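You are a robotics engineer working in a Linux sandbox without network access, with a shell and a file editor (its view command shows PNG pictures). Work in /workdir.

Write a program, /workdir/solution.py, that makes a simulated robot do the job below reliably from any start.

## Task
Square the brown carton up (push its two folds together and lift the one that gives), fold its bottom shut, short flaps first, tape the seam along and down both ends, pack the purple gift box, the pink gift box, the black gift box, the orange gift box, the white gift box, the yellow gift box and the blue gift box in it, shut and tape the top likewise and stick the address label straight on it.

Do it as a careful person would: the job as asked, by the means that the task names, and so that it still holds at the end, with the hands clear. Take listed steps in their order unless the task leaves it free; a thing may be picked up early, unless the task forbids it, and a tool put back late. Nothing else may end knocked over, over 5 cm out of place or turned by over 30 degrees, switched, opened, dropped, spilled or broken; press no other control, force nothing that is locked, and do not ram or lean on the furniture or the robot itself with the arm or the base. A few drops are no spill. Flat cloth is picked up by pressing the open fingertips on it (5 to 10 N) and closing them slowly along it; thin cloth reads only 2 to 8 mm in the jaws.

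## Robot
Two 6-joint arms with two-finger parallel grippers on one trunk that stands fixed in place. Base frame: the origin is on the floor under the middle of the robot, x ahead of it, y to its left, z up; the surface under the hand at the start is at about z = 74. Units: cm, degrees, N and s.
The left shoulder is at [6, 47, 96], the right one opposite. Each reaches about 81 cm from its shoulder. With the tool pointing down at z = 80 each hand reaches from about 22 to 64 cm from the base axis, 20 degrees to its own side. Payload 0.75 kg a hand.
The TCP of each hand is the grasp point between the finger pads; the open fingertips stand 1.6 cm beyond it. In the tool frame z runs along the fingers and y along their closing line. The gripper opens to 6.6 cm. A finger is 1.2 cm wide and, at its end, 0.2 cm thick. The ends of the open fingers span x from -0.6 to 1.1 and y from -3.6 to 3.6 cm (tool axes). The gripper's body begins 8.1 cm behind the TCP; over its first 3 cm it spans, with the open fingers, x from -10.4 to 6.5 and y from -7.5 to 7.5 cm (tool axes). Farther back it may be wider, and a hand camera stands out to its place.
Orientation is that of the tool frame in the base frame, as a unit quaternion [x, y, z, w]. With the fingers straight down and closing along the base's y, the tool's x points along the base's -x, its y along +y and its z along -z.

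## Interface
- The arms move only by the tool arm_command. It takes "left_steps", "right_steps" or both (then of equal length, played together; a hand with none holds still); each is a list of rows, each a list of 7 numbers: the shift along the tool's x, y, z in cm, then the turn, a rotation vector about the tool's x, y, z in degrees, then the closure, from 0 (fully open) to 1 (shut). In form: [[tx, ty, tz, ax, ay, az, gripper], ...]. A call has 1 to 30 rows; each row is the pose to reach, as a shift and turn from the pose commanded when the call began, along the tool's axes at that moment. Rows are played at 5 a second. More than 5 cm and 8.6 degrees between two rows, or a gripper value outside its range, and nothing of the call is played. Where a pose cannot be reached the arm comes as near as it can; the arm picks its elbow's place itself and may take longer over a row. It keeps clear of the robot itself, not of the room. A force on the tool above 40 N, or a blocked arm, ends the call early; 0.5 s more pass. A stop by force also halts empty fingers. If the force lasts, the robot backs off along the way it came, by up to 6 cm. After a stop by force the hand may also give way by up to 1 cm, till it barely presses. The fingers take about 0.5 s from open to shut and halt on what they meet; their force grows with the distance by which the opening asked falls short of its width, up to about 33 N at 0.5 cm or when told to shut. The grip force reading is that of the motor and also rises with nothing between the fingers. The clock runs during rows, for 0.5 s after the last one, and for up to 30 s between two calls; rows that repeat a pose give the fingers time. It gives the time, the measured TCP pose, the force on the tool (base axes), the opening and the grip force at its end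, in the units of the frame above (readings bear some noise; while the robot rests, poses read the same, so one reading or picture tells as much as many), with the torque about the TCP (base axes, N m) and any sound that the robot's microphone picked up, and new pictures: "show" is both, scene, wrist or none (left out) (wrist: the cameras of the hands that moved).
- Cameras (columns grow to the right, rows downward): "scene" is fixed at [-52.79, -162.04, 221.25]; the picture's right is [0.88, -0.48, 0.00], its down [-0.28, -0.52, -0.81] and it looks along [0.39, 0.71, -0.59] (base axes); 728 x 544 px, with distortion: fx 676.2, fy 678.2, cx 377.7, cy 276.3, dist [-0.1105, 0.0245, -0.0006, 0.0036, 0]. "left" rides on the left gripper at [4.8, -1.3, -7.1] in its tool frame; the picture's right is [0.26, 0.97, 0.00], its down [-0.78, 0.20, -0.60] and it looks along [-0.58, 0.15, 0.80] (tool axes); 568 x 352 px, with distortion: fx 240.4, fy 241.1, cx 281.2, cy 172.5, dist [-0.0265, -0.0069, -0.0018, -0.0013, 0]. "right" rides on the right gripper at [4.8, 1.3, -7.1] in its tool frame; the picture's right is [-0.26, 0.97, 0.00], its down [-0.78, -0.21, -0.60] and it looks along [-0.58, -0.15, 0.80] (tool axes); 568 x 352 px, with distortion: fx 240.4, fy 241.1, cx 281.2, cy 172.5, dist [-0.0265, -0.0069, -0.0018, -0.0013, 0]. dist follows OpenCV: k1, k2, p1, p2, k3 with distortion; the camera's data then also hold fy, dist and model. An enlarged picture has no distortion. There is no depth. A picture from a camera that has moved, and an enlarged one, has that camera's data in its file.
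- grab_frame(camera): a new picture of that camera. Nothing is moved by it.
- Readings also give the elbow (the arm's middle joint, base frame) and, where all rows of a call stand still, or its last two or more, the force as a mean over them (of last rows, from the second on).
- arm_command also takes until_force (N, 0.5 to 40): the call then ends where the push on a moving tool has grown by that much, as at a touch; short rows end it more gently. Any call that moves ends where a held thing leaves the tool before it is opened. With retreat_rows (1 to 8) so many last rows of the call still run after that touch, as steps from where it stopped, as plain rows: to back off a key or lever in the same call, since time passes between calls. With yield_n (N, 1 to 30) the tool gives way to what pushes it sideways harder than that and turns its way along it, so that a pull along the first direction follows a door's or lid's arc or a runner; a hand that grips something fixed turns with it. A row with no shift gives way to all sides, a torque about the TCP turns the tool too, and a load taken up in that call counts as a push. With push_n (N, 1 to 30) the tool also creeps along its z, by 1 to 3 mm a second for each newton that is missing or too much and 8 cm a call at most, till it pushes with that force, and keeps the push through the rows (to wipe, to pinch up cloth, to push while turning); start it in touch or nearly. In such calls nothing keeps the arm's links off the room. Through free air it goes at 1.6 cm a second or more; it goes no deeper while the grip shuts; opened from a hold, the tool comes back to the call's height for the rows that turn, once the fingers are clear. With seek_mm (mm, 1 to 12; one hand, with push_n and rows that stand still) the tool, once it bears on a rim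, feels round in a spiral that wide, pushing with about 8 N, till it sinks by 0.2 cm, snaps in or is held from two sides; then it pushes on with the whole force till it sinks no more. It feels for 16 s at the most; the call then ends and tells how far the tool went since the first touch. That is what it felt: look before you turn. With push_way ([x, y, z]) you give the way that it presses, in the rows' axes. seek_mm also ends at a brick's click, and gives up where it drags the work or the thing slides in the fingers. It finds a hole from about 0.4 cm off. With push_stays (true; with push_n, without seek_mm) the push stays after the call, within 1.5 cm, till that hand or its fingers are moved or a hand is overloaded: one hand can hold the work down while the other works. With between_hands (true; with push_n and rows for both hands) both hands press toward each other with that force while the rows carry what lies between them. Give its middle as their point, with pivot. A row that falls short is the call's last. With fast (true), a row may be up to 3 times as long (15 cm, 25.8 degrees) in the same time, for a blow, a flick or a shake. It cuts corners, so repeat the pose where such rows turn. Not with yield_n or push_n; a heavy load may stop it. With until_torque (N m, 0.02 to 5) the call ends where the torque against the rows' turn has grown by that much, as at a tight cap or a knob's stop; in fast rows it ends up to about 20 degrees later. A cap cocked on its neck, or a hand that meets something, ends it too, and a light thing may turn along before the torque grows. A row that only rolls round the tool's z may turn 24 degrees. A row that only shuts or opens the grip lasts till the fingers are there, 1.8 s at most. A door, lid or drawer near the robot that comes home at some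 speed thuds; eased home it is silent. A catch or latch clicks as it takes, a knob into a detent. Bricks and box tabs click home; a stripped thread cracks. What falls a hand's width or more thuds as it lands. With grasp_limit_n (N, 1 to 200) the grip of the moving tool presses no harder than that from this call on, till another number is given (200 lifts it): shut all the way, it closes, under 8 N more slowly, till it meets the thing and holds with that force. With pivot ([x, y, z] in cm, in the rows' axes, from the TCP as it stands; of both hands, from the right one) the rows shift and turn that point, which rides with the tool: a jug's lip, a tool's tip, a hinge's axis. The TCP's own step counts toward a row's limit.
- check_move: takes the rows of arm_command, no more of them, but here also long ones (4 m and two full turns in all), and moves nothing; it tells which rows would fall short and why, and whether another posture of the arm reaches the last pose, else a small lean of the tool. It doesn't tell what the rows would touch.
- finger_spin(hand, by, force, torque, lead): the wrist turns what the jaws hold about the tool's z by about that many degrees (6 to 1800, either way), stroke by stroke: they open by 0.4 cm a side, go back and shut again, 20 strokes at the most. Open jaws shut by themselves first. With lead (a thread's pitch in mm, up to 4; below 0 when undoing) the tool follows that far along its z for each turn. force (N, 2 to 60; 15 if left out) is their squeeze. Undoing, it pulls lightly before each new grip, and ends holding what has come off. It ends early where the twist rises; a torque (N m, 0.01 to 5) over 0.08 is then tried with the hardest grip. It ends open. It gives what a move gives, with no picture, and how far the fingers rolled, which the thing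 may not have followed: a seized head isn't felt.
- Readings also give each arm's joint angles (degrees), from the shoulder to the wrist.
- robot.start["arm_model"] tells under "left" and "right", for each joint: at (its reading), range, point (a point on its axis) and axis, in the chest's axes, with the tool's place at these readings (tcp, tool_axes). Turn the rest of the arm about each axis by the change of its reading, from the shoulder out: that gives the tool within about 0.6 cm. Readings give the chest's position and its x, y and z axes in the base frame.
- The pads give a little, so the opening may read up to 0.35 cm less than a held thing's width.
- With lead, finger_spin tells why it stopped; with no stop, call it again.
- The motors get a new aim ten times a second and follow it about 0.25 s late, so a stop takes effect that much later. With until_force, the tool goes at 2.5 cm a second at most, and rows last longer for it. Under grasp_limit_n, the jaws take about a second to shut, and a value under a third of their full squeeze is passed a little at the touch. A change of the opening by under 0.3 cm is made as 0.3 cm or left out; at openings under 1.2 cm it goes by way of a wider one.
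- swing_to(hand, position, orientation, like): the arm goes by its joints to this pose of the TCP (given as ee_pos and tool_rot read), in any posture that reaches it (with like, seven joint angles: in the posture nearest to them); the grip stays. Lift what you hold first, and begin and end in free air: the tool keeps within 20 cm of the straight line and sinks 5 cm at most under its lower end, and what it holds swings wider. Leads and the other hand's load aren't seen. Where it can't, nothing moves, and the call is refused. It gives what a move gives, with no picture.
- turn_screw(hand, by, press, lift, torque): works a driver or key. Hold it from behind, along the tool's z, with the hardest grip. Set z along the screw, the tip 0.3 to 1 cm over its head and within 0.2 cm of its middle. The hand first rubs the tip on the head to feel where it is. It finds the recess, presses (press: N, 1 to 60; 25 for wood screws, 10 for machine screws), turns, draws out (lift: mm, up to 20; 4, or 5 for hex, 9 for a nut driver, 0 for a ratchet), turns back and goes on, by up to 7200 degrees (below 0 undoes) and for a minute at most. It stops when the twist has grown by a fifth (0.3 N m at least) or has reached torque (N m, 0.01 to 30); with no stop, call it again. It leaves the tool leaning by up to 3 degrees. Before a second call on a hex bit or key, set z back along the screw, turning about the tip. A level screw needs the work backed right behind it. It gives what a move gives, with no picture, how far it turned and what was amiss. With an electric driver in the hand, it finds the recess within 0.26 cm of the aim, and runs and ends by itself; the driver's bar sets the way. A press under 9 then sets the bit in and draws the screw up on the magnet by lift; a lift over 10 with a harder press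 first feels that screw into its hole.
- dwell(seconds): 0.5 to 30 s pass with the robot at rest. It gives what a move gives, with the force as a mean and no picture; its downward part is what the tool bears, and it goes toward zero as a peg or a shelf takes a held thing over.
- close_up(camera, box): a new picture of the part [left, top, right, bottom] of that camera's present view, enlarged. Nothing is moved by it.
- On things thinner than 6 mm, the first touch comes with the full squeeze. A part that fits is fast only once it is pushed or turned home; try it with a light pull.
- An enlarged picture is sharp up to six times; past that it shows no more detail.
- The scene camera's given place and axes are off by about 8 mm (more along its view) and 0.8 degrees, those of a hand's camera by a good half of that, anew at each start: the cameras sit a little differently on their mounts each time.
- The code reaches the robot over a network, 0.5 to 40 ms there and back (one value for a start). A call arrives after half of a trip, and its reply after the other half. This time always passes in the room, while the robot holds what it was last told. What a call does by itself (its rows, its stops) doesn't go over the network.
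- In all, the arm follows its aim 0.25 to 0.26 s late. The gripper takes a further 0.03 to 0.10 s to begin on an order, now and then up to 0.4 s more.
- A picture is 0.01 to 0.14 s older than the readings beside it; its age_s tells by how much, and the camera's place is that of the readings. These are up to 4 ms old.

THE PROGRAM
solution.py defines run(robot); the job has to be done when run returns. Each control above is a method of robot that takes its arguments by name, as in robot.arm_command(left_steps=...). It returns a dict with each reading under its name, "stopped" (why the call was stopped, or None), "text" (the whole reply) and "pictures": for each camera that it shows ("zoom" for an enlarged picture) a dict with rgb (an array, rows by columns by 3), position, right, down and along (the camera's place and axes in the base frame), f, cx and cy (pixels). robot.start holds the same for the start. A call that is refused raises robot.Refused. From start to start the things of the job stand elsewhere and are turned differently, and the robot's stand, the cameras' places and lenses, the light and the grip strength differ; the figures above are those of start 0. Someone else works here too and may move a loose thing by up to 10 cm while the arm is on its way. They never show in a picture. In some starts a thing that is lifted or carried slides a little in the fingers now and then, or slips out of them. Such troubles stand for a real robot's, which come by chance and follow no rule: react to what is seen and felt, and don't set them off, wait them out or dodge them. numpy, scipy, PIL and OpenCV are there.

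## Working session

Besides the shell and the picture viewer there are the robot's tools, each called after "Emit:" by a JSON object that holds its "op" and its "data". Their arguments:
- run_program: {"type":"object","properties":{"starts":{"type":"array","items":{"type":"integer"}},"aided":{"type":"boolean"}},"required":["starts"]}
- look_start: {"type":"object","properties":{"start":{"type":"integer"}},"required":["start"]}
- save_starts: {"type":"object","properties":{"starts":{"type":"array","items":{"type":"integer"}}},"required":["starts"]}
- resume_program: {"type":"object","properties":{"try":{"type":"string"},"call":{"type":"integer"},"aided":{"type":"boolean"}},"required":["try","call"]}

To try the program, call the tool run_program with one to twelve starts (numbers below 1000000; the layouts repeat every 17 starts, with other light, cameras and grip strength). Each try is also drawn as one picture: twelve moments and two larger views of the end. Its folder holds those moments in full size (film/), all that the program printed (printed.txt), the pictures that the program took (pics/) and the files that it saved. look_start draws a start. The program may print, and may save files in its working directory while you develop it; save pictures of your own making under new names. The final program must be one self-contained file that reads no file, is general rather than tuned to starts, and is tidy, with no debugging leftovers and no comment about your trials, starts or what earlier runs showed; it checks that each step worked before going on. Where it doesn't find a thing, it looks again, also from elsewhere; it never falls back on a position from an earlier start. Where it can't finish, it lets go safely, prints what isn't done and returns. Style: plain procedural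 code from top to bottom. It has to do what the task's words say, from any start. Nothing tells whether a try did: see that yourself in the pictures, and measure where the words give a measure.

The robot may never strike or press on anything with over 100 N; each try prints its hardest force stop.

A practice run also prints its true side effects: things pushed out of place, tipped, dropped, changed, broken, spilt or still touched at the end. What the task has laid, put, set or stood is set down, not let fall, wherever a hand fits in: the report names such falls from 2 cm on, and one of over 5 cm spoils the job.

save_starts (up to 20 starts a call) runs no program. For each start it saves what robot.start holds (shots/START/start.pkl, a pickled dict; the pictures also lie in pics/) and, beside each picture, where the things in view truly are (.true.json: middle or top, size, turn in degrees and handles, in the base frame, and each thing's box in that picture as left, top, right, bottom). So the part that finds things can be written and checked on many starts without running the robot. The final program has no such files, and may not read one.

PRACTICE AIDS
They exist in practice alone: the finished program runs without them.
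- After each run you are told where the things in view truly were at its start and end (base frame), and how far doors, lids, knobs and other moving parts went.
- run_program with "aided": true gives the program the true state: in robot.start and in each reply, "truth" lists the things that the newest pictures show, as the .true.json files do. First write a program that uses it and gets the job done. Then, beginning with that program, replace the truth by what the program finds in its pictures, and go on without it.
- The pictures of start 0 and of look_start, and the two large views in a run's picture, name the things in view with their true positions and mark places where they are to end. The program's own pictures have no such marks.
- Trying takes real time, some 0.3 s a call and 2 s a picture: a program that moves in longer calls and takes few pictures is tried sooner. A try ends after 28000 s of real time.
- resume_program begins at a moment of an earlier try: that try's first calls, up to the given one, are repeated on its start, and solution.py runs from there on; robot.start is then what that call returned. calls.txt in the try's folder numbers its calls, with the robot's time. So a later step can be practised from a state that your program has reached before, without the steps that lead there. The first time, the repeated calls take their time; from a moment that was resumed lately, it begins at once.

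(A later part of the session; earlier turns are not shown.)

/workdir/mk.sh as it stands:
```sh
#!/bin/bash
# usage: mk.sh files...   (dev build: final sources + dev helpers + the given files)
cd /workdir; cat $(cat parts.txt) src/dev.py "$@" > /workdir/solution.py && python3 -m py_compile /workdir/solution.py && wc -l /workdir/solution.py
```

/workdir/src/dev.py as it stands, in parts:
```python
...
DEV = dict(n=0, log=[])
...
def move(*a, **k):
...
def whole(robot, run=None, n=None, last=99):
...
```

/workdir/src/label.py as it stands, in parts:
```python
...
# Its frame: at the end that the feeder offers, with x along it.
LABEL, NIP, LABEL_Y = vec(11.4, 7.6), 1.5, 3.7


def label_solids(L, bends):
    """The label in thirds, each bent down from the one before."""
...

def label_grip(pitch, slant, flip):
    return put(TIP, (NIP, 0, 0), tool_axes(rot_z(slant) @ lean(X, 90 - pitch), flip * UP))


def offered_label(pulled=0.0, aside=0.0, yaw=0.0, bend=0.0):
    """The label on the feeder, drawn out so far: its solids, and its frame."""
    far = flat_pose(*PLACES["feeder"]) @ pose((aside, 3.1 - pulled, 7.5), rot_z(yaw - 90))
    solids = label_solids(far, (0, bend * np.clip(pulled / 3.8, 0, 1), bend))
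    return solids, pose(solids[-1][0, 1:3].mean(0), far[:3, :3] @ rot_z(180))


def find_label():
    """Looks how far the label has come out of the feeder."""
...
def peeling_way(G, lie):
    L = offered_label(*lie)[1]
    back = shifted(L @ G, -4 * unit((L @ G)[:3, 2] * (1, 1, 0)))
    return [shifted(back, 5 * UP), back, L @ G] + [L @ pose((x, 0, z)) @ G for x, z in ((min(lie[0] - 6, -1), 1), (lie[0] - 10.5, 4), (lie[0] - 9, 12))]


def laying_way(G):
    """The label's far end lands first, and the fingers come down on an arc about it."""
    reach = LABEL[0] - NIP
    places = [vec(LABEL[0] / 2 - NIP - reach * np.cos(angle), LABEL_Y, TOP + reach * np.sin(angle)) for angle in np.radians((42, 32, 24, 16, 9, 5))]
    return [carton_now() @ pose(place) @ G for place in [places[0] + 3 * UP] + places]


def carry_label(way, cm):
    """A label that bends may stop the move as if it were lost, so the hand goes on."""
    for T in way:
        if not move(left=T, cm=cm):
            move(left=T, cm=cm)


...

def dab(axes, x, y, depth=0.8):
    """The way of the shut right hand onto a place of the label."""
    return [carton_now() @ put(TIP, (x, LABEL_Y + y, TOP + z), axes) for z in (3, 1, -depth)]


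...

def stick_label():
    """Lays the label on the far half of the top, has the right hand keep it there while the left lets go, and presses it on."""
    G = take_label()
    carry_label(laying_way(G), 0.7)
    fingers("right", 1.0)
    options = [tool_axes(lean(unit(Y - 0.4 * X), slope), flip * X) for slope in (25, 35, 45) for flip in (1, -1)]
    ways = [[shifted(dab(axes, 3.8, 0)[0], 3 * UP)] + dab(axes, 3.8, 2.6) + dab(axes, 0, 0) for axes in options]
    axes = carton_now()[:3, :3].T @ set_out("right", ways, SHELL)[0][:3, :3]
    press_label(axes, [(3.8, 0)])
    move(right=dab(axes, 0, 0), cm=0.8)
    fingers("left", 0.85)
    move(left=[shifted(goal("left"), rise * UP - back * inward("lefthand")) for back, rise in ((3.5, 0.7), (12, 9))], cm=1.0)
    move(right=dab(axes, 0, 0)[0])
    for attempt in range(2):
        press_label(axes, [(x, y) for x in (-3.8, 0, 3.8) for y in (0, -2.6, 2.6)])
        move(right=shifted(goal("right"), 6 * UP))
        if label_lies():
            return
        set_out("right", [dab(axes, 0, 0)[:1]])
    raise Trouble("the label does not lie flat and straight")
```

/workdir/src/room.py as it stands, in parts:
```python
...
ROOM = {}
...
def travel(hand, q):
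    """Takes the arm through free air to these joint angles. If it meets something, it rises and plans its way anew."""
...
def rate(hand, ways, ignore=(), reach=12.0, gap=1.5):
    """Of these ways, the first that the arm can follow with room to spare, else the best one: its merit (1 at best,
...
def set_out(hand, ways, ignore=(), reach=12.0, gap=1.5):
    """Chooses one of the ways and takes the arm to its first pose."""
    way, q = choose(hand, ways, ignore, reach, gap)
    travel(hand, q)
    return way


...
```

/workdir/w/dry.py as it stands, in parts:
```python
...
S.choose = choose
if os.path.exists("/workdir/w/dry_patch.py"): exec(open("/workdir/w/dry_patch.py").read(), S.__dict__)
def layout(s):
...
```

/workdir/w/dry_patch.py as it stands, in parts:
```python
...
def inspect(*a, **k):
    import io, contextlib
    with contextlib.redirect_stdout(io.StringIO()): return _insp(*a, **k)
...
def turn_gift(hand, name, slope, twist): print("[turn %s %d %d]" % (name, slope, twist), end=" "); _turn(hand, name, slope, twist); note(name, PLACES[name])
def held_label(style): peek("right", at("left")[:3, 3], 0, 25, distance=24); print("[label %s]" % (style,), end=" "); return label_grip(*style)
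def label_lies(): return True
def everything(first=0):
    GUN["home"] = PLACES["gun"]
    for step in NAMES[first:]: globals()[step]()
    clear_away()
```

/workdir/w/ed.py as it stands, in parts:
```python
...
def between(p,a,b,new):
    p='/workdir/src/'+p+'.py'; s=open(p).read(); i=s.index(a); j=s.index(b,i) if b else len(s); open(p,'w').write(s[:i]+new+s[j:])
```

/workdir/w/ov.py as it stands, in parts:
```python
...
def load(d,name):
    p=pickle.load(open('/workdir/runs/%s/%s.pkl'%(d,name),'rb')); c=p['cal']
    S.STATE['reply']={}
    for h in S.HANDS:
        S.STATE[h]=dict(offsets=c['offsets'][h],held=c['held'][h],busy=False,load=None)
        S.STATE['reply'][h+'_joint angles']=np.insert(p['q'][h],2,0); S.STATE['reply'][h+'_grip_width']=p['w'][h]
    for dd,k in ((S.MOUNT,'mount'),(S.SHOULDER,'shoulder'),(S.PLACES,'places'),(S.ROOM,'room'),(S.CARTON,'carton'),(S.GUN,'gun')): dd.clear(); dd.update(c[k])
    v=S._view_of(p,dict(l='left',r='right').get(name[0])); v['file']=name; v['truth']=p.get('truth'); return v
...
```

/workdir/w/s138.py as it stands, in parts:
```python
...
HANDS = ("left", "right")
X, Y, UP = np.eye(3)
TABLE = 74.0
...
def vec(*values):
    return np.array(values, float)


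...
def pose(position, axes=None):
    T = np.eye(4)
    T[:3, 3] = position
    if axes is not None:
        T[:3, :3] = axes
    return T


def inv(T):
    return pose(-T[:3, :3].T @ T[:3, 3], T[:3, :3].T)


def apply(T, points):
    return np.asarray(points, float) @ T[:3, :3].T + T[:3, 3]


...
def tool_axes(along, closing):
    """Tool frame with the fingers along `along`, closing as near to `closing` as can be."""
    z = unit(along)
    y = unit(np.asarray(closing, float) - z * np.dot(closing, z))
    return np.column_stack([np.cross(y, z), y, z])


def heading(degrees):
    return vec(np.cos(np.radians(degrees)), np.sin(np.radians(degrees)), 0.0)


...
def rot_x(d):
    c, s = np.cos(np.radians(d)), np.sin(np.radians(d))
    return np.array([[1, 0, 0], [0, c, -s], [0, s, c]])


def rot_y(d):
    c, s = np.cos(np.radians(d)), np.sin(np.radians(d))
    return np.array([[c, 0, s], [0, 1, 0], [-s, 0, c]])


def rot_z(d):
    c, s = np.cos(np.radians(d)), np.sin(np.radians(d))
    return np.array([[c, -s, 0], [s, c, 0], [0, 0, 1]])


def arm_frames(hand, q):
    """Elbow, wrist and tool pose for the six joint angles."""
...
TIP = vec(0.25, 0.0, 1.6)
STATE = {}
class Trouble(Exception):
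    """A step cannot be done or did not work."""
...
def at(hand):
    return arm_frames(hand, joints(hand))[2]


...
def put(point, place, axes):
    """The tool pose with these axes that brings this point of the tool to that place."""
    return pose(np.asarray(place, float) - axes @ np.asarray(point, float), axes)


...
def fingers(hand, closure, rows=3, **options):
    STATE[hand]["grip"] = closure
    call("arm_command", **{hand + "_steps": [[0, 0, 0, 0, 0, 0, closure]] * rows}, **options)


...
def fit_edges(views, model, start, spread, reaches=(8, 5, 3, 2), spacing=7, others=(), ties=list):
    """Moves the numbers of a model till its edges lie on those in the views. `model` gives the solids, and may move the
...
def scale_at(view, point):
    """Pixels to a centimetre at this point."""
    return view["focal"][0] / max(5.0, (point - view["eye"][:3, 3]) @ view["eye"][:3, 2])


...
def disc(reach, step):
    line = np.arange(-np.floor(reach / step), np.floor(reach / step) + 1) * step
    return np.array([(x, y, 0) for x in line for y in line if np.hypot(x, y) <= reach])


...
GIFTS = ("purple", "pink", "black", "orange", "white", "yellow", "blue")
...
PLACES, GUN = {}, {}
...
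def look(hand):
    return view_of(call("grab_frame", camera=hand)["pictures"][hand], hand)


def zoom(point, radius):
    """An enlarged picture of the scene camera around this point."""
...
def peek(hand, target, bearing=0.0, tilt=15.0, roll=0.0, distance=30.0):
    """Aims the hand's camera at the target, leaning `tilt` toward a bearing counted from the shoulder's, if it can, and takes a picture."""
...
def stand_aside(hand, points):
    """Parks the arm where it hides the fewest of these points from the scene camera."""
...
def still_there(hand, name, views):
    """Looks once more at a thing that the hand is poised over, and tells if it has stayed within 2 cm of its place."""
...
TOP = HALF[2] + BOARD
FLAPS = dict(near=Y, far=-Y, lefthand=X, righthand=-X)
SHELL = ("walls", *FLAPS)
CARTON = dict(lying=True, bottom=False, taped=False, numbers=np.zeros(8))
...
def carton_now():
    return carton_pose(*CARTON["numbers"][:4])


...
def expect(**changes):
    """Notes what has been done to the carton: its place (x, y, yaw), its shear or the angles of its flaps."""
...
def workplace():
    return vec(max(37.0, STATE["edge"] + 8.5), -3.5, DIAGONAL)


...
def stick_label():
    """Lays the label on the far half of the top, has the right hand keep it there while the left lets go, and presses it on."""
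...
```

View /workdir/w/m.png

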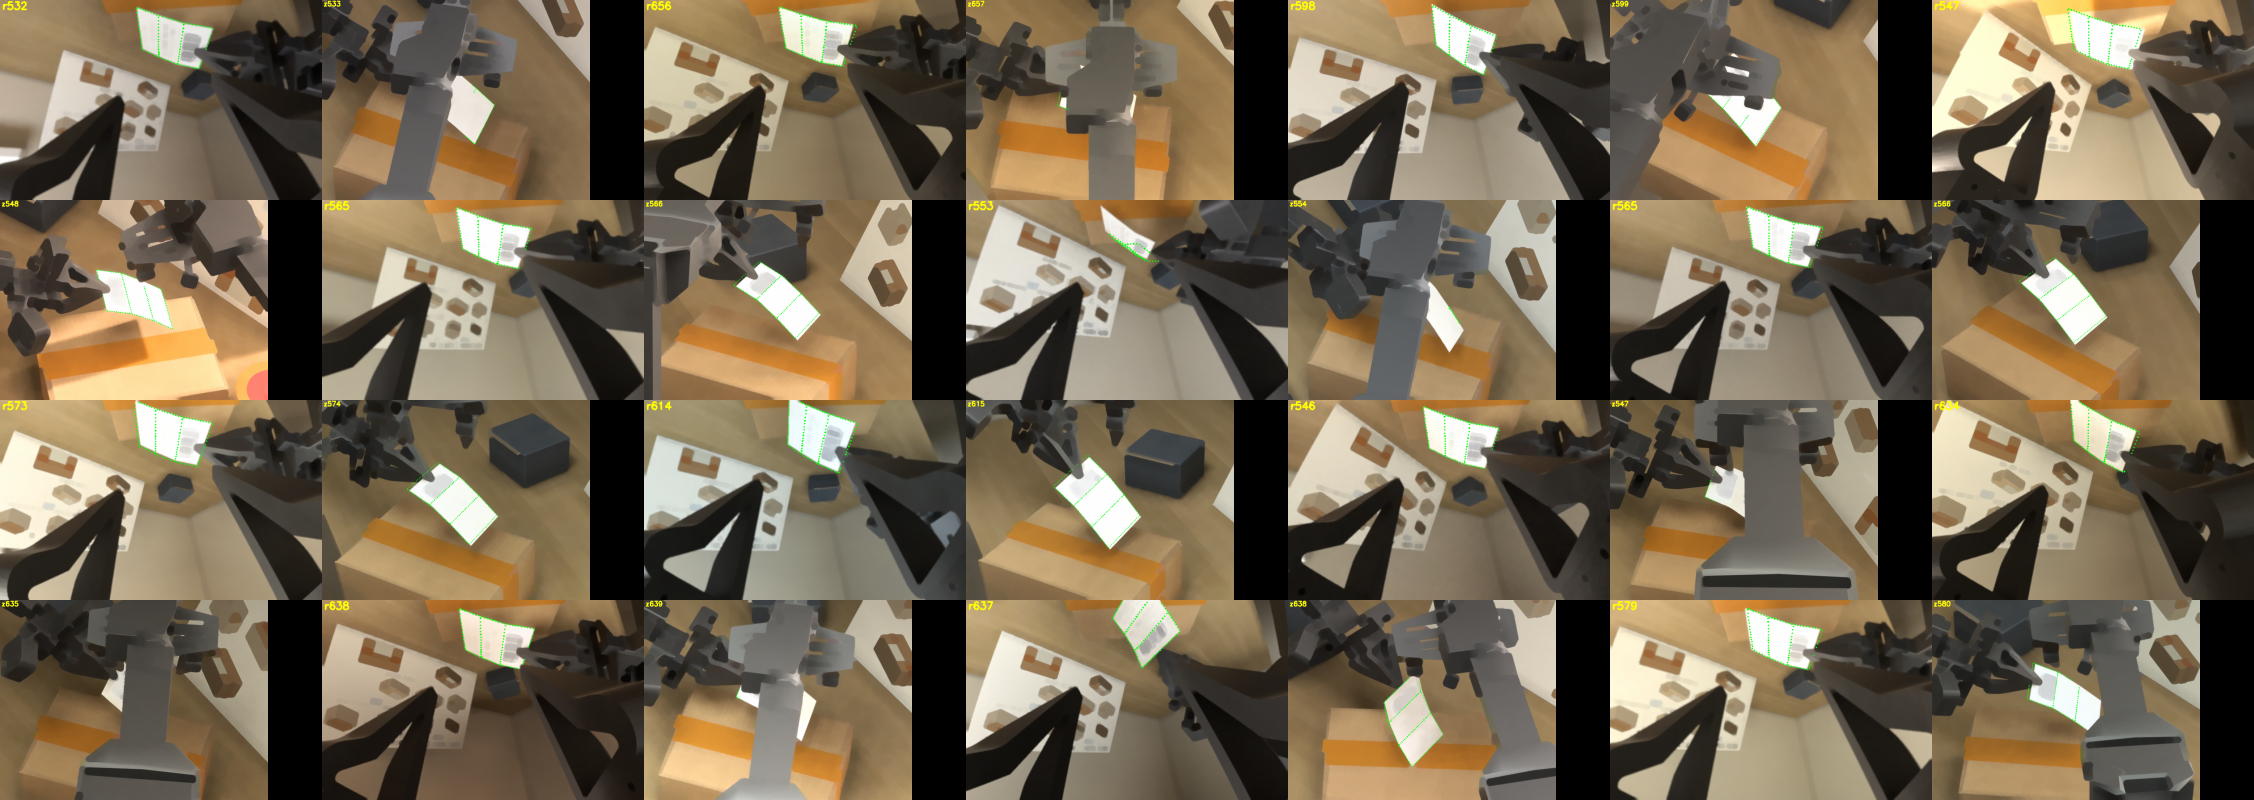

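```bash
cd /workdir && cat src/shapes.py src/survey.py
```

```text
# ---------------------------------------------------------------- the things

GIFT = vec(5.0, 5.0, 3.8)
ROLLER, ROLL, HANDLE = vec(14.15, -5.1, 0.0), vec(3.67, 0.92, 0.0), vec(-8.9, -1.72, 0.0)


def gift_pose(x, y, yaw, tipped=False, rise=0.0):
    """The middle of a gift box's underside; a tipped box lies on its side, with its top toward -y."""
    return flat_pose(x, y, yaw, TABLE + rise) @ (pose((0, GIFT[2] / 2, GIFT[1] / 2), rot_x(90)) if tipped else np.eye(4))


def gift_at(B):
    return [block(B, GIFT * (-0.5, -0.5, 0), GIFT * (0.5, 0.5, 1))]


def gift_solids(*place):
    return gift_at(gift_pose(*place))


def flat_solids(x, y, yaw):
    """The flat carton about the middle of the long wall that it lies on: x toward its right fold."""
    T = flat_pose(x, y, yaw)
    return [block(T, (5.25, -13.65, 1.0), (29.1, 13.65, 1.37)),
            block(T @ pose((-12, 0, 0.55), rot_y(-2)), (-0.1, -13.3, -0.17), (16.75, 13.3, 0.17))]


def gun_solids(T):
    """The tape gun about its middle: x from the handle to the roller, z along the roll's axis, away from the side plate."""
    angles = np.radians(np.arange(16) // 4 * 90 + np.tile((10, 35, 55, 80), 4))
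    ring = np.column_stack([np.cos(angles), np.sin(angles)])
    handle = prism(T @ pose(HANDLE, np.roll(np.eye(3), 1, 0)), 0.7 * ring + np.sign(ring) * (0.45, 0.9), -6.35, 6.35)
    plate = prism(T, [(-3.8, -3.1), (9.6, -4.55), (9.6, -1.5), (3.7, 2.6), (-3.8, 2.25)], -2.9, -2.65)
    return [handle, drum(T, ROLL, 5.4, -2.4, 2.4), drum(T, ROLL, 3.78, 2.3, 2.42), drum(T, ROLLER, 1.2, -2.6, 2.6, 16), plate]


def gun_pose(x, y, yaw, pitch=0.0, roll=0.0, rise=0.0):
    """The middle of the tape gun. It belongs on its side plate; the last three numbers tell how it lies after a fall."""
    return flat_pose(x, y, yaw, TABLE + 2.9 + rise) @ pose((0, 0, 0), rot_y(pitch) @ rot_x(roll))


def lying_gun_solids(*place):
    return gun_solids(gun_pose(*place))


def feeder_solids(x, y, yaw):
    """The feeder, and the label that it offers toward its -y."""
    T = flat_pose(x, y, yaw)
    return [block(T, (-5.9, -5.0, 0), (5.9, 5.8, 7.3)), block(T, (-3.8, -8.3, 7.48), (3.8, 3.1, 7.5))]


def easel_solids(x, y, yaw):
    return [block(flat_pose(x, y, yaw) @ pose((0, 0, 0), rot_y(28.5)), (0, -21.1, 0), (0.3, 21.1, 30.3))]


# ---------------------------------------------------------------- looking and finding

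GIFTS = ("purple", "pink", "black", "orange", "white", "yellow", "blue")
MODELS = dict({name: gift_solids for name in GIFTS}, carton=flat_solids, gun=lying_gun_solids, feeder=feeder_solids, easel=easel_solids)
PLACES, GUN = {}, {}
GREY = vec(-0.18, 0.28)
TINTS = dict(purple=(0.19, 0.86, -0.3), pink=(0.18, 0.42, 0.2), black=(-0.15, 0.27, -1.0), orange=(0.42, -0.55, -0.25),
             white=(-0.19, 0.3, 0.4), yellow=(-0.13, -0.6, 0.2), blue=(-0.4, 0.8, -0.1))
OUTLINES = dict(gun=(5.0, range(-180, 180, 4), 1.0), feeder=(7.4, range(-180, 180, 4), 0.95), carton=(1.1, range(-130, -49, 2), 0.7))
RIG_SPREAD = vec(0.8, 0.8, 1.5, 0.9, 0.9, 0.9, *[0.4, 0.4, 0.6, 2.0, 2.0, 2.2, 0.6, 0.4, 0.3, 0.4, 0.4, 0.7, 0.6, 0.6, 0.6] * 2)
CELL = 0.25
PLAN = np.stack(np.meshgrid(np.arange(16, 84, CELL), np.arange(-66, 60, CELL), [0.0], indexing="ij"), -1)[:, :, 0]


def look(hand):
    return view_of(call("grab_frame", camera=hand)["pictures"][hand], hand)


def zoom(point, radius):
    """An enlarged picture of the scene camera around this point."""
    whole = dict(STATE["scene"], eye=eye_of(STATE["scene"]))
    size = vec(*whole["rgb"].shape[1::-1])
    half = np.minimum(size / size[1] * radius * scale_at(whole, point), size / 2 - 1)
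    middle = np.clip(project(whole, point)[0], half, size - 1 - half)
    box = np.round([middle - half, middle + half]).astype(int).ravel().tolist()
    return view_of(call("close_up", camera="scene", box=box)["pictures"]["zoom"])


def peek(hand, target, bearing=0.0, tilt=15.0, roll=0.0, distance=30.0):
    """Aims the hand's camera at the target, leaning `tilt` toward a bearing counted from the shoulder's, if it can, and takes a picture."""
    outward = bearing_of(target - SHOULDER[hand])
    ways = []
    for share, more, further in [(s, m, f) for s, m in ((1, 0), (0.6, 0), (0.6, 15), (0.3, 30), (0, 45)) for f in (0, -5, 6)]:
        along = unit(lean(heading(outward + bearing * SIDE[hand]), tilt * share) + heading(outward) * np.tan(np.radians(more)))
        point = MOUNT[hand][:3, 3] + unit((-0.25, 0, 1)) * (distance + further)
        ways.append([put(point, target, facing(hand, target, along, roll * SIDE[hand]))])
    merit, _, _, q = rate(hand, ways, reach=8.0, gap=BERTH)
    if merit > 0:
        travel(hand, q)
    return look(hand)


def stand_aside(hand, points):
    """Parks the arm where it hides the fewest of these points from the scene camera."""
    eye, gaps = eye_of(STATE["scene"])[:3, 3], gauge(hand)
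    lines = (points - eye) / np.linalg.norm(points - eye, axis=1)[:, None]

    def cost(q):
        balls = arm_balls(hand, q)
        centres = balls[:, :3] - eye
        covered = ((centres ** 2).sum(1) - (lines @ centres.T) ** 2 < balls[:, 3] ** 2).any(1)
        return covered.mean() + sweep(joints(hand), q) / 2000

    parks = [vec(waist, shoulder, pitch - shoulder, 0, 175 - pitch, 0) for waist in (-30, -10, 10, 35)
             for shoulder in (-50, -25, 0) for pitch in (60, 80, 100)]
    travel(hand, min((q for q in parks if gaps(q).min() > BERTH), key=cost, default=joints(hand)))


def landmarks(view):
    """The lines of sight, in the camera's frame, of small features in the picture, and a code for each."""
    grey = cv2.createCLAHE(2.0, (4, 4)).apply(cv2.cvtColor(view["rgb"], cv2.COLOR_RGB2GRAY))
    free = cv2.resize(cv2.erode((view["arms"] > 900).astype(np.uint8), None), grey.shape[::-1], interpolation=cv2.INTER_NEAREST)
    points, codes = cv2.SIFT_create(900, contrastThreshold=0.02, enable_precise_upscale=True).detectAndCompute(grey, free)
    return rays(dict(view, eye=np.eye(4)), [point.pt for point in points]), np.sqrt(codes / codes.sum(1)[:, None])


def crossings(views, pairs, lines):
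    """For pairs of lines of sight: by how many pixels they miss each other, how far out, and where."""
    eyes, focals = (np.array(values)[pairs] for values in zip(*[(view["eye"], min(view["focal"][0], 600)) for view in views]))
    ways, base = np.einsum("nkij,nkj->nki", eyes[..., :3, :3], lines), eyes[:, 1, :3, 3] - eyes[:, 0, :3, 3]
    across = np.cross(ways[:, 0], ways[:, 1])
    sines = np.linalg.norm(across, axis=1) + 1e-9
    ranges = np.einsum("nki,ni->nk", np.cross(base[:, None], ways[:, ::-1]), across) / sines[:, None] ** 2
    gaps = (base * across).sum(1) / sines / (np.linalg.norm(ranges / focals, axis=1) + 1e-9)
    return gaps, ranges, eyes[:, 0, :3, 3] + ranges[:, :1] * ways[:, 0]


def pair_up(views):
    """The features that two views share: the numbers of the views, and the two lines of sight."""
    marks, found = [landmarks(view) for view in views], []
    for i, (lines, codes) in enumerate(marks):
        for j, (other_lines, other_codes) in enumerate(marks[:i] if views[i]["hand"] else []):
            unlike = 1 - codes @ other_codes.T
            best, least = unlike.argmin(1), np.partition(unlike, 1, axis=1)
            sure = (least[:, 0] < 0.64 * least[:, 1]) & (unlike.argmin(0)[best] == np.arange(len(codes)))
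            found += [(i, j, *lines[k], *other_lines[best[k]]) for k in np.flatnonzero(sure)]
    pairs, lines = np.array(found)[:, :2].astype(int), np.array(found)[:, 2:].reshape(-1, 2, 3)
    gaps, ranges, points = crossings(views, pairs, lines)
    keep = (np.abs(gaps) < 40) & (ranges > 8).all(1) & (np.abs(points - (55, -10, 88)) < (50, 100, 35)).all(1)
    return pairs[keep], lines[keep]


def rig(views, errors):
    """Puts these errors of the scene camera, the arms and their cameras into force."""
    mount_cameras()
    MOUNT["scene"] = STATE["scene"]["given"] @ nudge(errors[:6]) @ inv(STATE["scene"]["given"])
    for hand, numbers in zip(HANDS, errors[6:36].reshape(2, 15)):
        STATE[hand]["offsets"], MOUNT[hand] = numbers[:6], MOUNT[hand] @ nudge(numbers[9:])
        SHOULDER[hand] = SHOULDER_PLAN * (1, SIDE[hand], 1) + numbers[6:9]
    for view in views:
        view["eye"] = eye_of(view)


def plan_edges(views, height, others, cells):
    """The edges that the views agree on at this height over the table, on a part of the plan."""
    points, sums, weights = PLAN[cells] + (TABLE + height) * UP, 0.0, 3.0
    for view in views:
        pixels, seen = sight(view, points.reshape(-1, 3))
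        coarse = points[::3, ::3]
        behind = hidden(coarse.reshape(-1, 3), view["eye"][:3, 3], others, skin=-0.3).reshape(coarse.shape[:2])
        seen = seen.reshape(points.shape[:2]) & ~behind.repeat(3, 0).repeat(3, 1)[:len(points), :points.shape[1]]
        offsets = view["eye"][:3, 3] - points
        sharpness = np.minimum(view["focal"][0] * offsets[..., 2] / (offsets ** 2).sum(2), 5).astype(np.float32)
        weight = cv2.erode(seen.astype(np.uint8), np.ones((7, 7))) * sharpness ** 2
        sums = sums + edge_maps(sample(view["tone"], pixels.reshape(points.shape[:2] + (2,))), 1) * weight
        weights = weights + weight
    return sums / weights / 255


def spot(views, model, height, yaws, others, near=(50, 0), reach=70, count=1):
    """The likeliest places of a thing, by the outline of its top faces at about this height; each with its score."""
    rims = [(a, b) for solid in model(0, 0, 0) for a, b in zip(solid.reshape(-1, 3), np.roll(solid, -1, 1).reshape(-1, 3))
            if abs(a[2] - TABLE - height) + abs(b[2] - TABLE - height) < 1.6]
    marks = np.array([(a + (b - a) * (k + 0.5) / n, b - a) for a, b in rims for n in [int(np.ceil(np.linalg.norm(b - a) / 0.9))] for k in range(n)])
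    rim = int(np.linalg.norm(marks[:, 0, :2], axis=1).max() / CELL) + 2
    middle = (np.asarray(near[:2]) - PLAN[0, 0, :2]) / CELL
    cells = tuple(slice(max(0, int(m - reach / CELL) - rim), int(m + reach / CELL) + rim) for m in middle)
    maps = np.pad(plan_edges(views, height, others, cells), ((0, 0), (rim, rim), (rim, rim)))
    rows, columns = PLAN[cells].shape[:2]
    best, headings = np.zeros((rows, columns)), np.zeros((rows, columns))
    for yaw in yaws:
        points, along = (marks @ rot_z(yaw).T).transpose(1, 0, 2)
        scores = sum(maps[sector, i:i + rows, j:j + columns]
                     for sector, (i, j, _) in zip(sectors_of(along[:, 1::-1]), np.round(points / CELL).astype(int) + rim)) / len(marks)
        best, headings = np.maximum(best, scores), np.where(scores > best, yaw, headings)
    best[np.linalg.norm(PLAN[cells][..., :2] - near[:2], axis=2) > reach] = 0
    found = []
    for _ in range(count):
        cell = np.unravel_index(best.argmax(), best.shape)
        found.append((vec(*PLAN[cells][cell][:2], headings[cell]), best[cell]))
        best[np.linalg.norm(PLAN[cells] - PLAN[cells][cell], axis=2) < 4] = 0
    return found


def seeing(views, point, others):
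    """The views that show this point best."""
    views = [view for view in views if sight(view, point)[1][0] and not hidden(point[None], view["eye"][:3, 3], others)[0]]
    return sorted(views, key=lambda view: -scale_at(view, point) * unit(view["eye"][:3, 3] - point)[2])[:6]


def tints_at(view, points):
    """Redness, blueness and lightness at those of these points that show, and whether each is free of glare."""
    pixels, seen = sight(view, points)
    colours = view["tone"][pixels[seen, 1].round().astype(int), pixels[seen, 0].round().astype(int)] ** 2
    logs = np.log(colours + 4)
    return np.column_stack([logs[:, 0] - logs[:, 1], logs[:, 2] - logs[:, 1], logs.mean(1)]), colours.max(1, initial=0) < 250


def is_brown(tints):
    return (tints[:, 0] > 0.03) & (tints[:, 1] < -0.12)


def gift_tint(views, place, others):
    """The tint of a gift box, set against the table's."""
    T, found, weights = gift_pose(*place), [], []
    skin = [rot_z(90 * k) @ point for k in range(4) for point in ((1.8, 1.8, 3.8), (1.9, 0, 3.8), (2.5, -1.3, 2.4), (2.5, 1.3, 2.4))]
    for view in views:
        points = apply(T, skin)
        tints, fair = tints_at(view, points[~hidden(points, view["eye"][:3, 3], gift_solids(*place) + list(others))])
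        table = tints_at(view, PLAN[30:200:8, 56:-56:8].reshape(-1, 3) + TABLE * UP)[0]
        brown = table[is_brown(table)]
        found.append(tints - (np.median(brown, 0) if len(brown) > 10 else vec(0.2, -0.35, 5.0)))
        weights.append(0.15 + fair)
    return np.average(np.vstack(found), 0, np.concatenate(weights))


def unlikeness(tint, colour):
    """How far a tint is from the colour, which may show paler or deeper."""
    hue, light = np.array(TINTS[colour][:2]) - GREY, TINTS[colour][2]
    depth = np.clip((tint[:2] - GREY) @ hue / (hue @ hue), 0.6, 1.6)
    off = (tint[:2] - GREY - depth * hue) / (0.07 + 0.1 * depth * np.linalg.norm(hue))
    return np.sqrt(off @ off + ((tint[2] - light) / 0.35) ** 2)


def find_gifts(views, names, others, near=(50, 0), reach=70, lies=((),)):
    """The places of those of these gift boxes that show. A lie may tell that a box is tipped and, in the carton, how high it is."""
    fits, boxes = [], []
    for lie in lies:
        model = lambda *place: gift_solids(*place, *lie)
        top = model(0, 0, 0)[0][..., 2].max()
        for rough, score in spot(views, model, top - TABLE, range(0, 180 if any(lie[:1]) else 90, 6), others, near, reach, len(names) + 5):
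            best = seeing(views, vec(*rough[:2], top + 0.1), others)
            if best and score > 0.25 and in_carton(rough) == (len(lie) > 1):
                place, _, share = fit_edges(best, lambda x: model(*x), rough, (1, 1, 10), (4, 3, 2), others=others)
                fits.append((vec(*place, *lie), score + share, gift_tint(best, (*place, *lie), others)))
    for fit in sorted(fits, key=lambda fit: -fit[1]):
        boxes += [fit] * all(np.linalg.norm(fit[0][:2] - box[0][:2]) > 3 for box in boxes)
    merits = np.array([[score - 0.12 * unlikeness(tint, name) for _, score, tint in boxes] + [0.8] * len(names) for name in names])
    return {names[i]: boxes[k][0] for i, k in zip(*linear_sum_assignment(merits, maximize=True)) if k < len(boxes)}


def find(views, name, others, near=(50, 0), reach=70, yaws=None):
    """The place of the tape gun, the feeder, the flat carton or the easel, or None."""
    height, turns, least = OUTLINES[name]
    found = []
    for rough, score in spot(views, MODELS[name], height, yaws or turns, others, near, reach, 3):
        place, _, share = fit_edges(views, lambda x: MODELS[name](*x), rough, (1, 1, 5), (4, 3, 2), others=others)
        found.append((score + share, place, score))
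    merit, place, _ = max(found, key=lambda item: item[0])
    return place if merit > least else None


def gun_colours(view):
    """How red and how orange each pixel is, from 0 to 1."""
    logs = np.log(view["tone"].reshape(-1, 3) ** 2 + 4)
    tints = logs[:, ::2] - logs[:, 1:2]
    red, blue = (tints - (np.median(tints[is_brown(tints)], 0) if is_brown(tints).any() else (0.2, -0.35))).T
    redness = np.clip((red - 0.25) / 0.25, 0, 1) * np.clip(blue / 0.15 + 1, 0, 1)
    orangeness = np.clip((red - 0.5 * blue - 0.15) / 0.2, 0, 1) * (1 - redness)
    return cv2.GaussianBlur(np.column_stack([redness, orangeness]).reshape(view["rgb"].shape[:2] + (2,)), (0, 0), 2)


def colour_scores(views, maps, points, kinds):
    """For each row of points, how well the views show them red (kind 0) or orange (kind 1)."""
    total = 0.0
    for view, colours in zip(views, maps):
        pixels, seen = sight(view, points.reshape(-1, 3))
        columns, rows = pixels.astype(int).T
        total = total + seen * (colours[rows, columns, np.tile(kinds, len(points))] - 0.3)
    return (total.reshape(points.shape[:2]) / len(views) - (points[..., 2] < TABLE - 0.5)).mean(1)


def gun_by_colour(views, maps, handles, lie):
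    """The two poses of the tape gun that suit its colours best, with their scores; the search begins from this lie and these places of the handle."""
    red = [HANDLE + (x, y, z) for x in (-5.8, -2, 2, 5.8) for y in (-0.8, 0.8) for z in (-1.2, 1.2)]
    rim = [ROLL + 4.8 * heading(angle) + z * UP for angle in (30, 60, 90, 120, 150, 250, 290) for z in (-1.9, 1.9)]
    orange = rim + [ROLLER + (x, y, z) for x, y in ((0, 1), (-3, 4.6)) for z in (-1.9, 1.9)]
    skin, kinds, chance = np.array(red + orange) - HANDLE, [0] * len(red) + [1] * len(orange), np.random.default_rng(0)
    rated = lambda places, turns: colour_scores(views, maps, places[:, None] + skin @ turns.transpose(0, 2, 1), kinds)
    places, turns = handles.repeat(30, 0), np.array([gun_pose(0, 0, 12 * k, *lie)[:3, :3] for k in range(30)] * len(handles))
    best = np.argsort(-rated(places, turns))[:12]
    for step in np.geomspace(1.5, 0.2, 14):
        tries = step * chance.normal(size=(12, 40, 6)) * (np.arange(40) > 0)[:, None]
        places = (places[best, None] + tries[..., :3]).reshape(-1, 3)
        turns = turns[best].repeat(40, 0) @ from_rotvec(tries[..., 3:].reshape(-1, 3) * (12, 5, 5))
        scores = rated(places, turns)
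        best = scores.reshape(-1, 40).argmax(1) + 40 * np.arange(12)
    return [(pose(places[k], turns[k]) @ pose(-HANDLE), scores[k]) for k in best[np.argsort(-scores[best])[:2]]]


def find_fallen_gun(views, others):
    """The place of the tape gun, however it has come to lie, or None."""
    maps, fits = [gun_colours(view) for view in views], []
    cells = (PLAN[::5, ::5].reshape(-1, 1, 3) + np.arange(TABLE + 1, TABLE + 25, 1.25)[:, None] * UP).reshape(-1, 3)
    handles = cells[np.argsort(-colour_scores(views, maps, cells[:, None], [0]))[:300]]
    for lie in ((0, 0), (0, 180), (3, 90), (50, -90), (-20, -90)):
        for G, score in gun_by_colour(views, maps, handles, lie):
            for _ in range(2):
                numbers, _, share = fit_edges(views, lambda x: gun_solids(G @ nudge(x)), np.zeros(6), (1, 1, 1, 15, 6, 6), (12, 7, 4, 2), others=others)
                G = G @ nudge(numbers)
            fits.append((share, score, G))
    share, score, G = max(fits, key=lambda fit: fit[0] + 3 * fit[1])
    place = vec(*G[:2, 3], *Rotation.from_matrix(G[:3, :3]).as_euler("ZYX", degrees=True), G[2, 3] - TABLE - 2.9)
    print("fallen", place.round(1), " ".join("%.2f/%.2f" % fit[:2] for fit in sorted(fits, key=lambda fit: -fit[0] - 3 * fit[1])[:4]))
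    return None if share < 0.5 or score < 0.05 else place[:3] if (np.abs(place[3:]) < (6, 10, 1.2)).all() else place


def find_things(views):
    """Notes the places of the things that show, the large ones first, since they hide the others."""
    rough = search(views, easel_solids, varied(vec(68, -4, 0), 2, range(-24, 25, 4)), 16, 1.5)[0]
    rough = search(views, easel_solids, varied(rough, 2, range(-3, 4)), 2, 0.5)[0]
    PLACES.clear()
    PLACES["easel"] = fit_edges(views, lambda x: easel_solids(*x), rough, (1, 1, 3))[0]
    for name in ("feeder", "gun", "carton"):
        others = solids_at(PLACES) + stand_solids()
        PLACES.update(find_gifts(views, GIFTS, others) if name == "carton" else {})
        place = find(views, name, others)
        PLACES.update({} if place is None else {name: place})


def solids_at(places):
    return [solid for name, place in places.items() for solid in MODELS[name](*place)]


def calibrate(views):
    """Learns how the arms and the cameras are off from what the views share, finds the things, and fits all of it at once."""
    errors = np.zeros(36)
    rig(views, errors)
    pairs, lines = pair_up(views)

    def misses(numbers):
        rig(views, numbers)
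        return crossings(views, pairs, lines)[0]

    def model(numbers):
        rig(views, numbers)
        PLACES.update(zip(list(PLACES), numbers[36:].reshape(-1, 3)))
        return solids_at(PLACES)

    for width in (20, 12, 8, 5, 3, 2, 1.5, 1, 1):
        errors = improve(misses, errors, np.zeros(36), RIG_SPREAD, 2 / (width ** 2 + 1), [width] * 4)[0]
    rig(views, errors)
    find_things(views)
    places = np.concatenate(list(PLACES.values()))
    return fit_edges(views, model, np.concatenate([errors, places]), np.concatenate([RIG_SPREAD, [3, 3, 5] * len(PLACES)]),
                     (4, 3, 2, 2), others=stand_solids(), ties=lambda: crossings(views, pairs, lines)[0])[2]


def front_edge(views):
    """How far ahead of the robot the table's top begins."""
    rows = PLAN[:90:2, 160:-160:8] + TABLE * UP
    brown = [np.concatenate([is_brown(tints_at(view, row[~hidden(row, view["eye"][:3, 3], stand_solids() + solids_at(PLACES))])[0])
                             for view in views]) for row in rows]
    balance = np.cumsum([0.0] + [0.5 - row.mean() if len(row) else 0.0 for row in brown])
    return rows[0, 0, 0] + 2 * CELL * balance.argmax()


def note(name, place):
    """Notes where a thing is, for the eyes and for the arms."""
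    PLACES[name] = place
    ROOM[name] = MODELS[name](*place)
    if name == "gun":
        G = gun_pose(*place)
        ROOM[name] = [block(G, (-15.4, -3, -2.9), (-2, -0.4, 1.7)), block(G, (9, -6.4, -2.9), (15.4, -0.5, 2.7))]
        ROOM[name] += [block(G @ pose(ROLL, rot_z(30 * k)), (-5.3, -1.5, -2.9), (5.3, 1.5, 2.5)) for k in range(6)]
    if name == "easel":
        ROOM[name].append(block(flat_pose(*place), (7, -21, 0), (15, 21, 13)))


def survey():
    """Looks at the table from many sides, finds everything and learns how the arms and cameras are off."""
    STATE["scene"] = view_of(STATE["robot"].start["pictures"]["scene"])
    ROOM["unseen"] = [block(np.eye(4), (10, -90, 70), (90, 60, TABLE + 8)), block(pose((57, 0, TABLE), rot_y(26)), (0, -38, 0), (20, 28, 32))]
    for hand in HANDS:
        stand_aside(hand, PLAN[28:228:16, 46:-30:16].reshape(-1, 3) + TABLE * UP)
    views = [view_of(call("grab_frame", camera="scene")["pictures"]["scene"])]
    views += [zoom(vec(x, y, TABLE + 2), 23) for x, y in ((42, 35), (42, 0), (50, -38))]
    styles = ((0, 5, 0), (0, 25, -60), (70, 35, 70), (150, 25, 100), (-60, 30, 20), (-70, 30, -100), (0, 25, 0), (100, 35, -70))
    spots = dict(left=((30, 36), (50, 42), (36, 28), (42, 32), (52, 18), (40, 10), (38, 0), (34, 14)),
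                 right=((32, -46), (62, -42), (44, -42), (48, -46), (56, -18), (42, -14), (38, -4), (36, -20)))
    for hand in HANDS:
        park = joints(hand)
        views += [peek(hand, vec(*spot_, TABLE + 2), *style) for spot_, style in zip(spots[hand], styles)]
        travel(hand, park)
    for more in ((), ((64, 40), (70, -42), (26, 20), (26, -30)), ((70, 25), (56, -55), (40, 50), (28, -2), (56, 5))):
        for hand in HANDS:
            park = joints(hand)
            views += [peek(hand, vec(x, y, TABLE + 2), tilt=25) for x, y in more if y * SIDE[hand] > 0]
            travel(hand, park) if more else None
        if calibrate(views) > 0.4 and len(PLACES) == len(MODELS):
            break
    else:
        raise Trouble("could not make out the %s" % (", ".join(name for name in MODELS if name not in PLACES) or "table"))
    del ROOM["unseen"]
    STATE["edge"] = front_edge(views)
    for name, place in PLACES.items():
        note(name, place)
    GUN["home"] = PLACES["gun"]
    for hand in HANDS:
        swing(hand, joints(hand))
```

```bash
cd /workdir && cp src/label.py w/label_old.py && python3 - <<'E'
import sys; sys.path.insert(0,'/workdir/w'); from ed import *
between('label','def label_grip(','def offered_label','''def label_grip(pitch, slant, flip, slid=np.eye(4)):
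    """The tool's pose on the label, which it bends down by `pitch` without twisting it."""
    return pose(NIP * X, rot_y(pitch)) @ inv(slid) @ put(TIP, (0, 0, 0), tool_axes(heading(slant), flip * UP))


def unprinted(view, point):
    """The view without the dark print of a label at this point."""
    kernel = cv2.getStructuringElement(cv2.MORPH_ELLIPSE, (2 * int(0.45 * scale_at(view, point)) + 1,) * 2)
    return dict(view, tone=cv2.morphologyEx(view["tone"], cv2.MORPH_CLOSE, kernel))


''')
between('label','def held_label(','def dab(','''def held_label(slant, flip):
    """How the label has slid and turned in the left fingers, as the cameras show it; None if they hold none."""
    nip = at("left") @ inv(label_grip(0, slant, flip)) @ pose(NIP * X)
    slid = lambda x: pose((x[0], x[1], 0), rot_z(x[2]))
    model = lambda x: label_solids(nip @ slid(x) @ pose((-NIP, 0, x[5]), rot_x(x[6])), (x[3], x[4], x[4] / 2))
    starts = [(out, 0, yaw, droop, 12, 0, 0) for yaw in (0, -12, 12, -25, 25, -38, 38) for out, droop in ((0, 0), (1.1, 0), (1.1, 25))]
    middle, views = apply(nip, (4.2, 0, -1)), []
    for count, (bearing, tilt) in enumerate(((0, 25), (-45, 40), (40, 45))):
        views += [unprinted(view, middle) for view in (peek("right", middle, bearing, tilt, distance=24), zoom(middle, 14))]
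        if count:
            fits = [fit_edges(views, model, start, (0.7, 0.7, 7, 5, 8, 0.4, 4), (16, 10, 6, 4, 3, 2)) for start in starts]
            numbers, _, share = max(fits, key=lambda fit: fit[2] - abs(fit[0][2]) / 600)
            print("label", numbers.round(1), round(share, 2))
            if share > 0.38 - 0.06 * (count - 1):
                return slid(numbers[:3] * (1, 1, abs(numbers[2]) > 2.5))
    return None


def laying_ways(slant, flip, slid=np.eye(4)):
    return [laying_way(label_grip(pitch, slant, flip, slid)) for pitch in PITCHES]


def take_label():
    """Peels the label off the feeder and brings it over the carton. Gives the left hand's ways to lay it straight."""
    holds, lie = [(slant, flip) for slant in (0, -20, 20, -35, 35, -50, 50) for flip in (1, -1)], np.zeros(4)
    for attempt in range(6):
        fingers("left", 0.6)
        stand_aside("right", carton_now()[None, :3, 3])
        styles = [(pitch, *hold) for hold in holds if rate("left", laying_ways(*hold), SHELL)[0] > 0.3 for pitch in PITCHES]
        merit, number, _, q = rate("left", [peeling_way(label_grip(*style), lie) for style in styles], ["feeder"], reach=8, gap=1.0)
        if merit < -0.3:
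            break
        G, hold = label_grip(*styles[number]), styles[number][1:]
        print("style", styles[number], round(merit, 2))
        travel("left", q)
        if not (lie.any() or still_there("left", "feeder", [look("left"), zoom(vec(*PLACES["feeder"][:2], TABLE + 6), 14)])):
            continue
        way = peeling_way(G, lie)
        move(left=way[1])
        move(left=way[2], cm=1.0)
        fingers("left", 1.0, 5, grasp_limit_n=200)
        carry_label(way[3:], 1.2)
        STATE["left"]["held"] = np.array([(*apply(inv(label_grip(0, *hold)), (x, y, -0.15 * x)), 2.0) for x in (4, 9) for y in (-2.5, 2.5)])
        set_out("left", laying_ways(*hold), SHELL)
        STATE["left"]["held"] = np.zeros((0, 4))
        slid = held_label(*hold)
        if slid is not None:
            return laying_ways(*hold, slid)
        lie = find_label()
    raise Trouble("could not peel the label off")


''')
sub('label','''LABEL, NIP, LABEL_Y = vec(11.4, 7.6), 1.5, 3.7
''','''LABEL, NIP, LABEL_Y = vec(11.4, 7.6), 1.5, 3.7
PITCHES = (22, 30, 40)
''')
sub('label','''    G = take_label()
    carry_label(laying_way(G), 0.7)
''','''    ways = take_label()
    stand_aside("right", carton_now()[None, :3, 3])
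    carry_label(set_out("left", ways, SHELL)[1:], 0.7)
''')
between('label','def label_lies(','def stick_label','''def label_lies():
    """Looks whether the label lies flat and straight on the carton's top."""
    views = inspect()
    C = carton_now() @ pose((0, LABEL_Y, TOP + 0.05), rot_z(180))
    model = lambda x: label_solids(C @ pose((x[0], x[1], 0), rot_z(x[2])) @ pose((-LABEL[0] / 2, 0, 0)), (0, 0, -x[3]))
    views = [unprinted(view, C[:3, 3]) for view in views + [peek("left", C[:3, 3], 40, 45, distance=22)]]
    fits = [fit_edges(views, model, (x, y, yaw, 0), (1, 1, 5, 10), (12, 8, 5, 3, 2)) for x, y, _ in disc(1.5, 1.5) for yaw in (0, -15, 15)]
    numbers, _, share = max(fits, key=lambda fit: fit[2])
    print("lies", numbers.round(1), round(share, 2))
    return share > 0.27 and abs(numbers[2]) < 10 and numbers[3] < 11


''')
s=open('w/dry_patch.py').read()
s=s.replace('def held_label(style): peek("right", at("left")[:3, 3], 0, 25, distance=24); print("[label %s]" % (style,), end=" "); return label_grip(*style)','def held_label(*hold): peek("right", at("left")[:3, 3], 0, 25, distance=24); peek("right", at("left")[:3, 3], -45, 40, distance=24); return pose((0, 0, 0), rot_z(DEV.get("yaw", 0)))')
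open('w/dry_patch.py','w').write(s)
E
./mk.sh; cat > w/lab3.py <<'E'
import sys,glob,os,re,time; sys.path.insert(0,'/workdir/w'); from ov import *
np.set_printoptions(precision=1,suppress=True,linewidth=200)
for d in sys.argv[1:]:
    fs=sorted((int(os.path.basename(f)[1:-4]),os.path.basename(f)[:-4]) for f in glob.glob('runs/%s/[lrz][0-9]*.pkl'%d))
    if not any(l.startswith('lies') for l in open('runs/%s/printed.txt'%d)): continue
    views=[load(d,n) for k,n in fs[-4:]]
    S.inspect=lambda: views[:3]; S.peek=lambda *a,**k: views[3]
    print(d,[l.strip() for l in open('runs/%s/printed.txt'%d) if l.startswith('lies')][-1],end=' -> '); S.label_lies()
E
OMP_NUM_THREADS=1 python3 w/lab3.py $(cd runs; ls -d 135_* 123_*) | sed 's/  */ /g'
```

```text
2738 /workdir/solution.py
123_start200 lies [-0.1 -0.1 -0.2 3.7] 0.56 -> lies [-0. -0.1 -0.1 4.7] 0.45
123_start201 lies [-0.1 -0.2 0.1 4.7] 0.53 -> lies [-0.2 -0.2 0.4 4.3] 0.48
123_start202 lies [0.5 0.1 0.4 5.2] 0.6 -> lies [0.5 0.1 0.2 5.5] 0.48
123_start203 lies [ 0.4 0.3 -0.4 5.8] 0.42 -> lies [-0. 0.3 -0.8 -0.9] 0.36
123_start204 lies [1.3 0.3 0.2 5.3] 0.68 -> lies [1.3 0.3 0.2 6. ] 0.59
123_start205 lies [ 0.5 -0.5 -0.5 5.3] 0.61 -> lies [ 0.5 -0.5 0. 5. ] 0.52
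123_start206 lies [ 0.6 -0.2 -2.9 6.4] 0.64 -> lies [ 0.5 -0.2 -2.6 6. ] 0.57
123_start207 lies [-1.6 0.4 -2.1 -4.8] 0.49 -> lies [0.1 0.5 1. 4.1] 0.37
123_start208 lies [ 0.4 0. -1.1 4.8] 0.62 -> lies [ 0.4 0. -0.7 4.6] 0.54
135_start300 lies [ 0.5 -0.2 -0.3 5.7] 0.49 -> lies [ 0. -0.3 -0.6 -1.2] 0.44
135_start301 lies [ -1.7 0.9 -10.5 7.3] 0.59 -> lies [ -1.9 0.9 -11.4 4.9] 0.52
135_start302 lies [0.2 0.1 0. 5.5] 0.57 -> lies [0.2 0.1 0.4 4.8] 0.5
135_start303 lies [ 0.4 -0.8 0.3 5.4] 0.56 -> lies [ 0.4 -0.8 0.4 4.3] 0.43
135_start304 lies [ 0. -0.4 -5. 0.2] 0.52 -> lies [ 0.3 -0.4 -4.6 5.2] 0.49
135_start305 lies [ 0.3 0.1 -0.2 5.5] 0.51 -> lies [0.3 0. 0. 4.6] 0.48
135_start306 lies [ 1.6 1. -1.2 5.7] 0.63 -> lies [ 1.6 1. -0.9 6.4] 0.53
135_start307 lies [ 0.5 0.1 -0. 7. ] 0.57 -> lies [ 0.5 0.1 -0.3 5.8] 0.48
135_start308 lies [-0. -1.2 0.6 3.6] 0.4 -> lies [ -0.2 1.8 -22.7 4.9] 0.5
135_start309 lies [0.2 0. 0.3 6.3] 0.38 -> lies [0.2 0. 0.1 5.8] 0.35
```

```bash
cd /workdir && cat >> w/dry_patch.py <<'E'
def label_only():
    GUN["home"] = PLACES["gun"]
    for n in (*GIFTS, "carton"): PLACES.pop(n); ROOM.pop(n)
    CARTON.update(lying=False, bottom=True, taped=True); expect(place=workplace(), shear=0, **dict.fromkeys(FLAPS, 90))
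    for h in HANDS: STATE[h]["q"] = q = vec(10, -25, 105, 0, 95, 0); STATE[h]["goal"] = STATE[h]["aim"] = arm_frames(h, q)[2]
    stick_label()
E
OMP_NUM_THREADS=1 timeout 550 python3 -u w/dry.py 'DEV["tell"]=0.5; label_only()' 2>&1 | cut -c1-200 | paste -sd' ' | sed 's/start /\nstart /g'
```

```text
start 0 style (40, 0, 1) 0.97 ok 58 calls 1s 
start 1 style (22, 0, 1) 0.97 ok 57 calls 0s 
start 2 style (30, -35, 1) 0.97 ok 57 calls 1s 
start 3 style (22, 0, 1) 0.97 ok 61 calls 1s 
start 4 style (22, 0, 1) 0.97 ok 61 calls 1s 
start 5 style (22, 0, 1) 0.97 ok 60 calls 1s 
start 6 style (22, 0, 1) 0.97 ok 60 calls 1s 
start 7 style (30, 0, 1) 0.97 ok 60 calls 2s 
start 8 style (22, 0, 1) 0.97 ok 59 calls 2s 
start 9 style (30, -20, 1) 0.97 ok 60 calls 1s 
start 10 style (22, 0, 1) 0.97 ok 58 calls 2s 
start 11 style (22, 0, 1) 0.97 ok 60 calls 1s 
start 12 style (40, -50, 1) 0.96 ok 57 calls 1s 
start 13 style (22, 0, 1) 0.97 ok 59 calls 1s 
start 14 style (22, 0, 1) 0.97 ok 60 calls 2s 
start 15 style (40, 0, 1) 0.97 ok 58 calls 1s 
start 16 style (22, 0, 1) 0.97 ok 57 calls 0s
```

```bash
cd /workdir && for s in 301 308 304; do grep '^== 10' runs/135_start$s/printed.txt; done; cat > w/e76.py <<'E'
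def trial(robot):
    s = int(os.getcwd().split("start")[-1])
    n = max(int(f.split('ck')[-1][:-4]) for f in glob.glob('/workdir/runs/135_start%d/ck*.pkl' % s) if pickle.load(open(f, 'rb'))['extra'].get('step') == 11)
    whole(robot, 135, n)
E
./mk.sh w/e76.py
```

```text
== 10 tape_shut t=864 CHECKPOINT 538
== 10 tape_shut t=953 CHECKPOINT 620
== 10 tape_shut t=946 CHECKPOINT 598
2742 /workdir/solution.py
```

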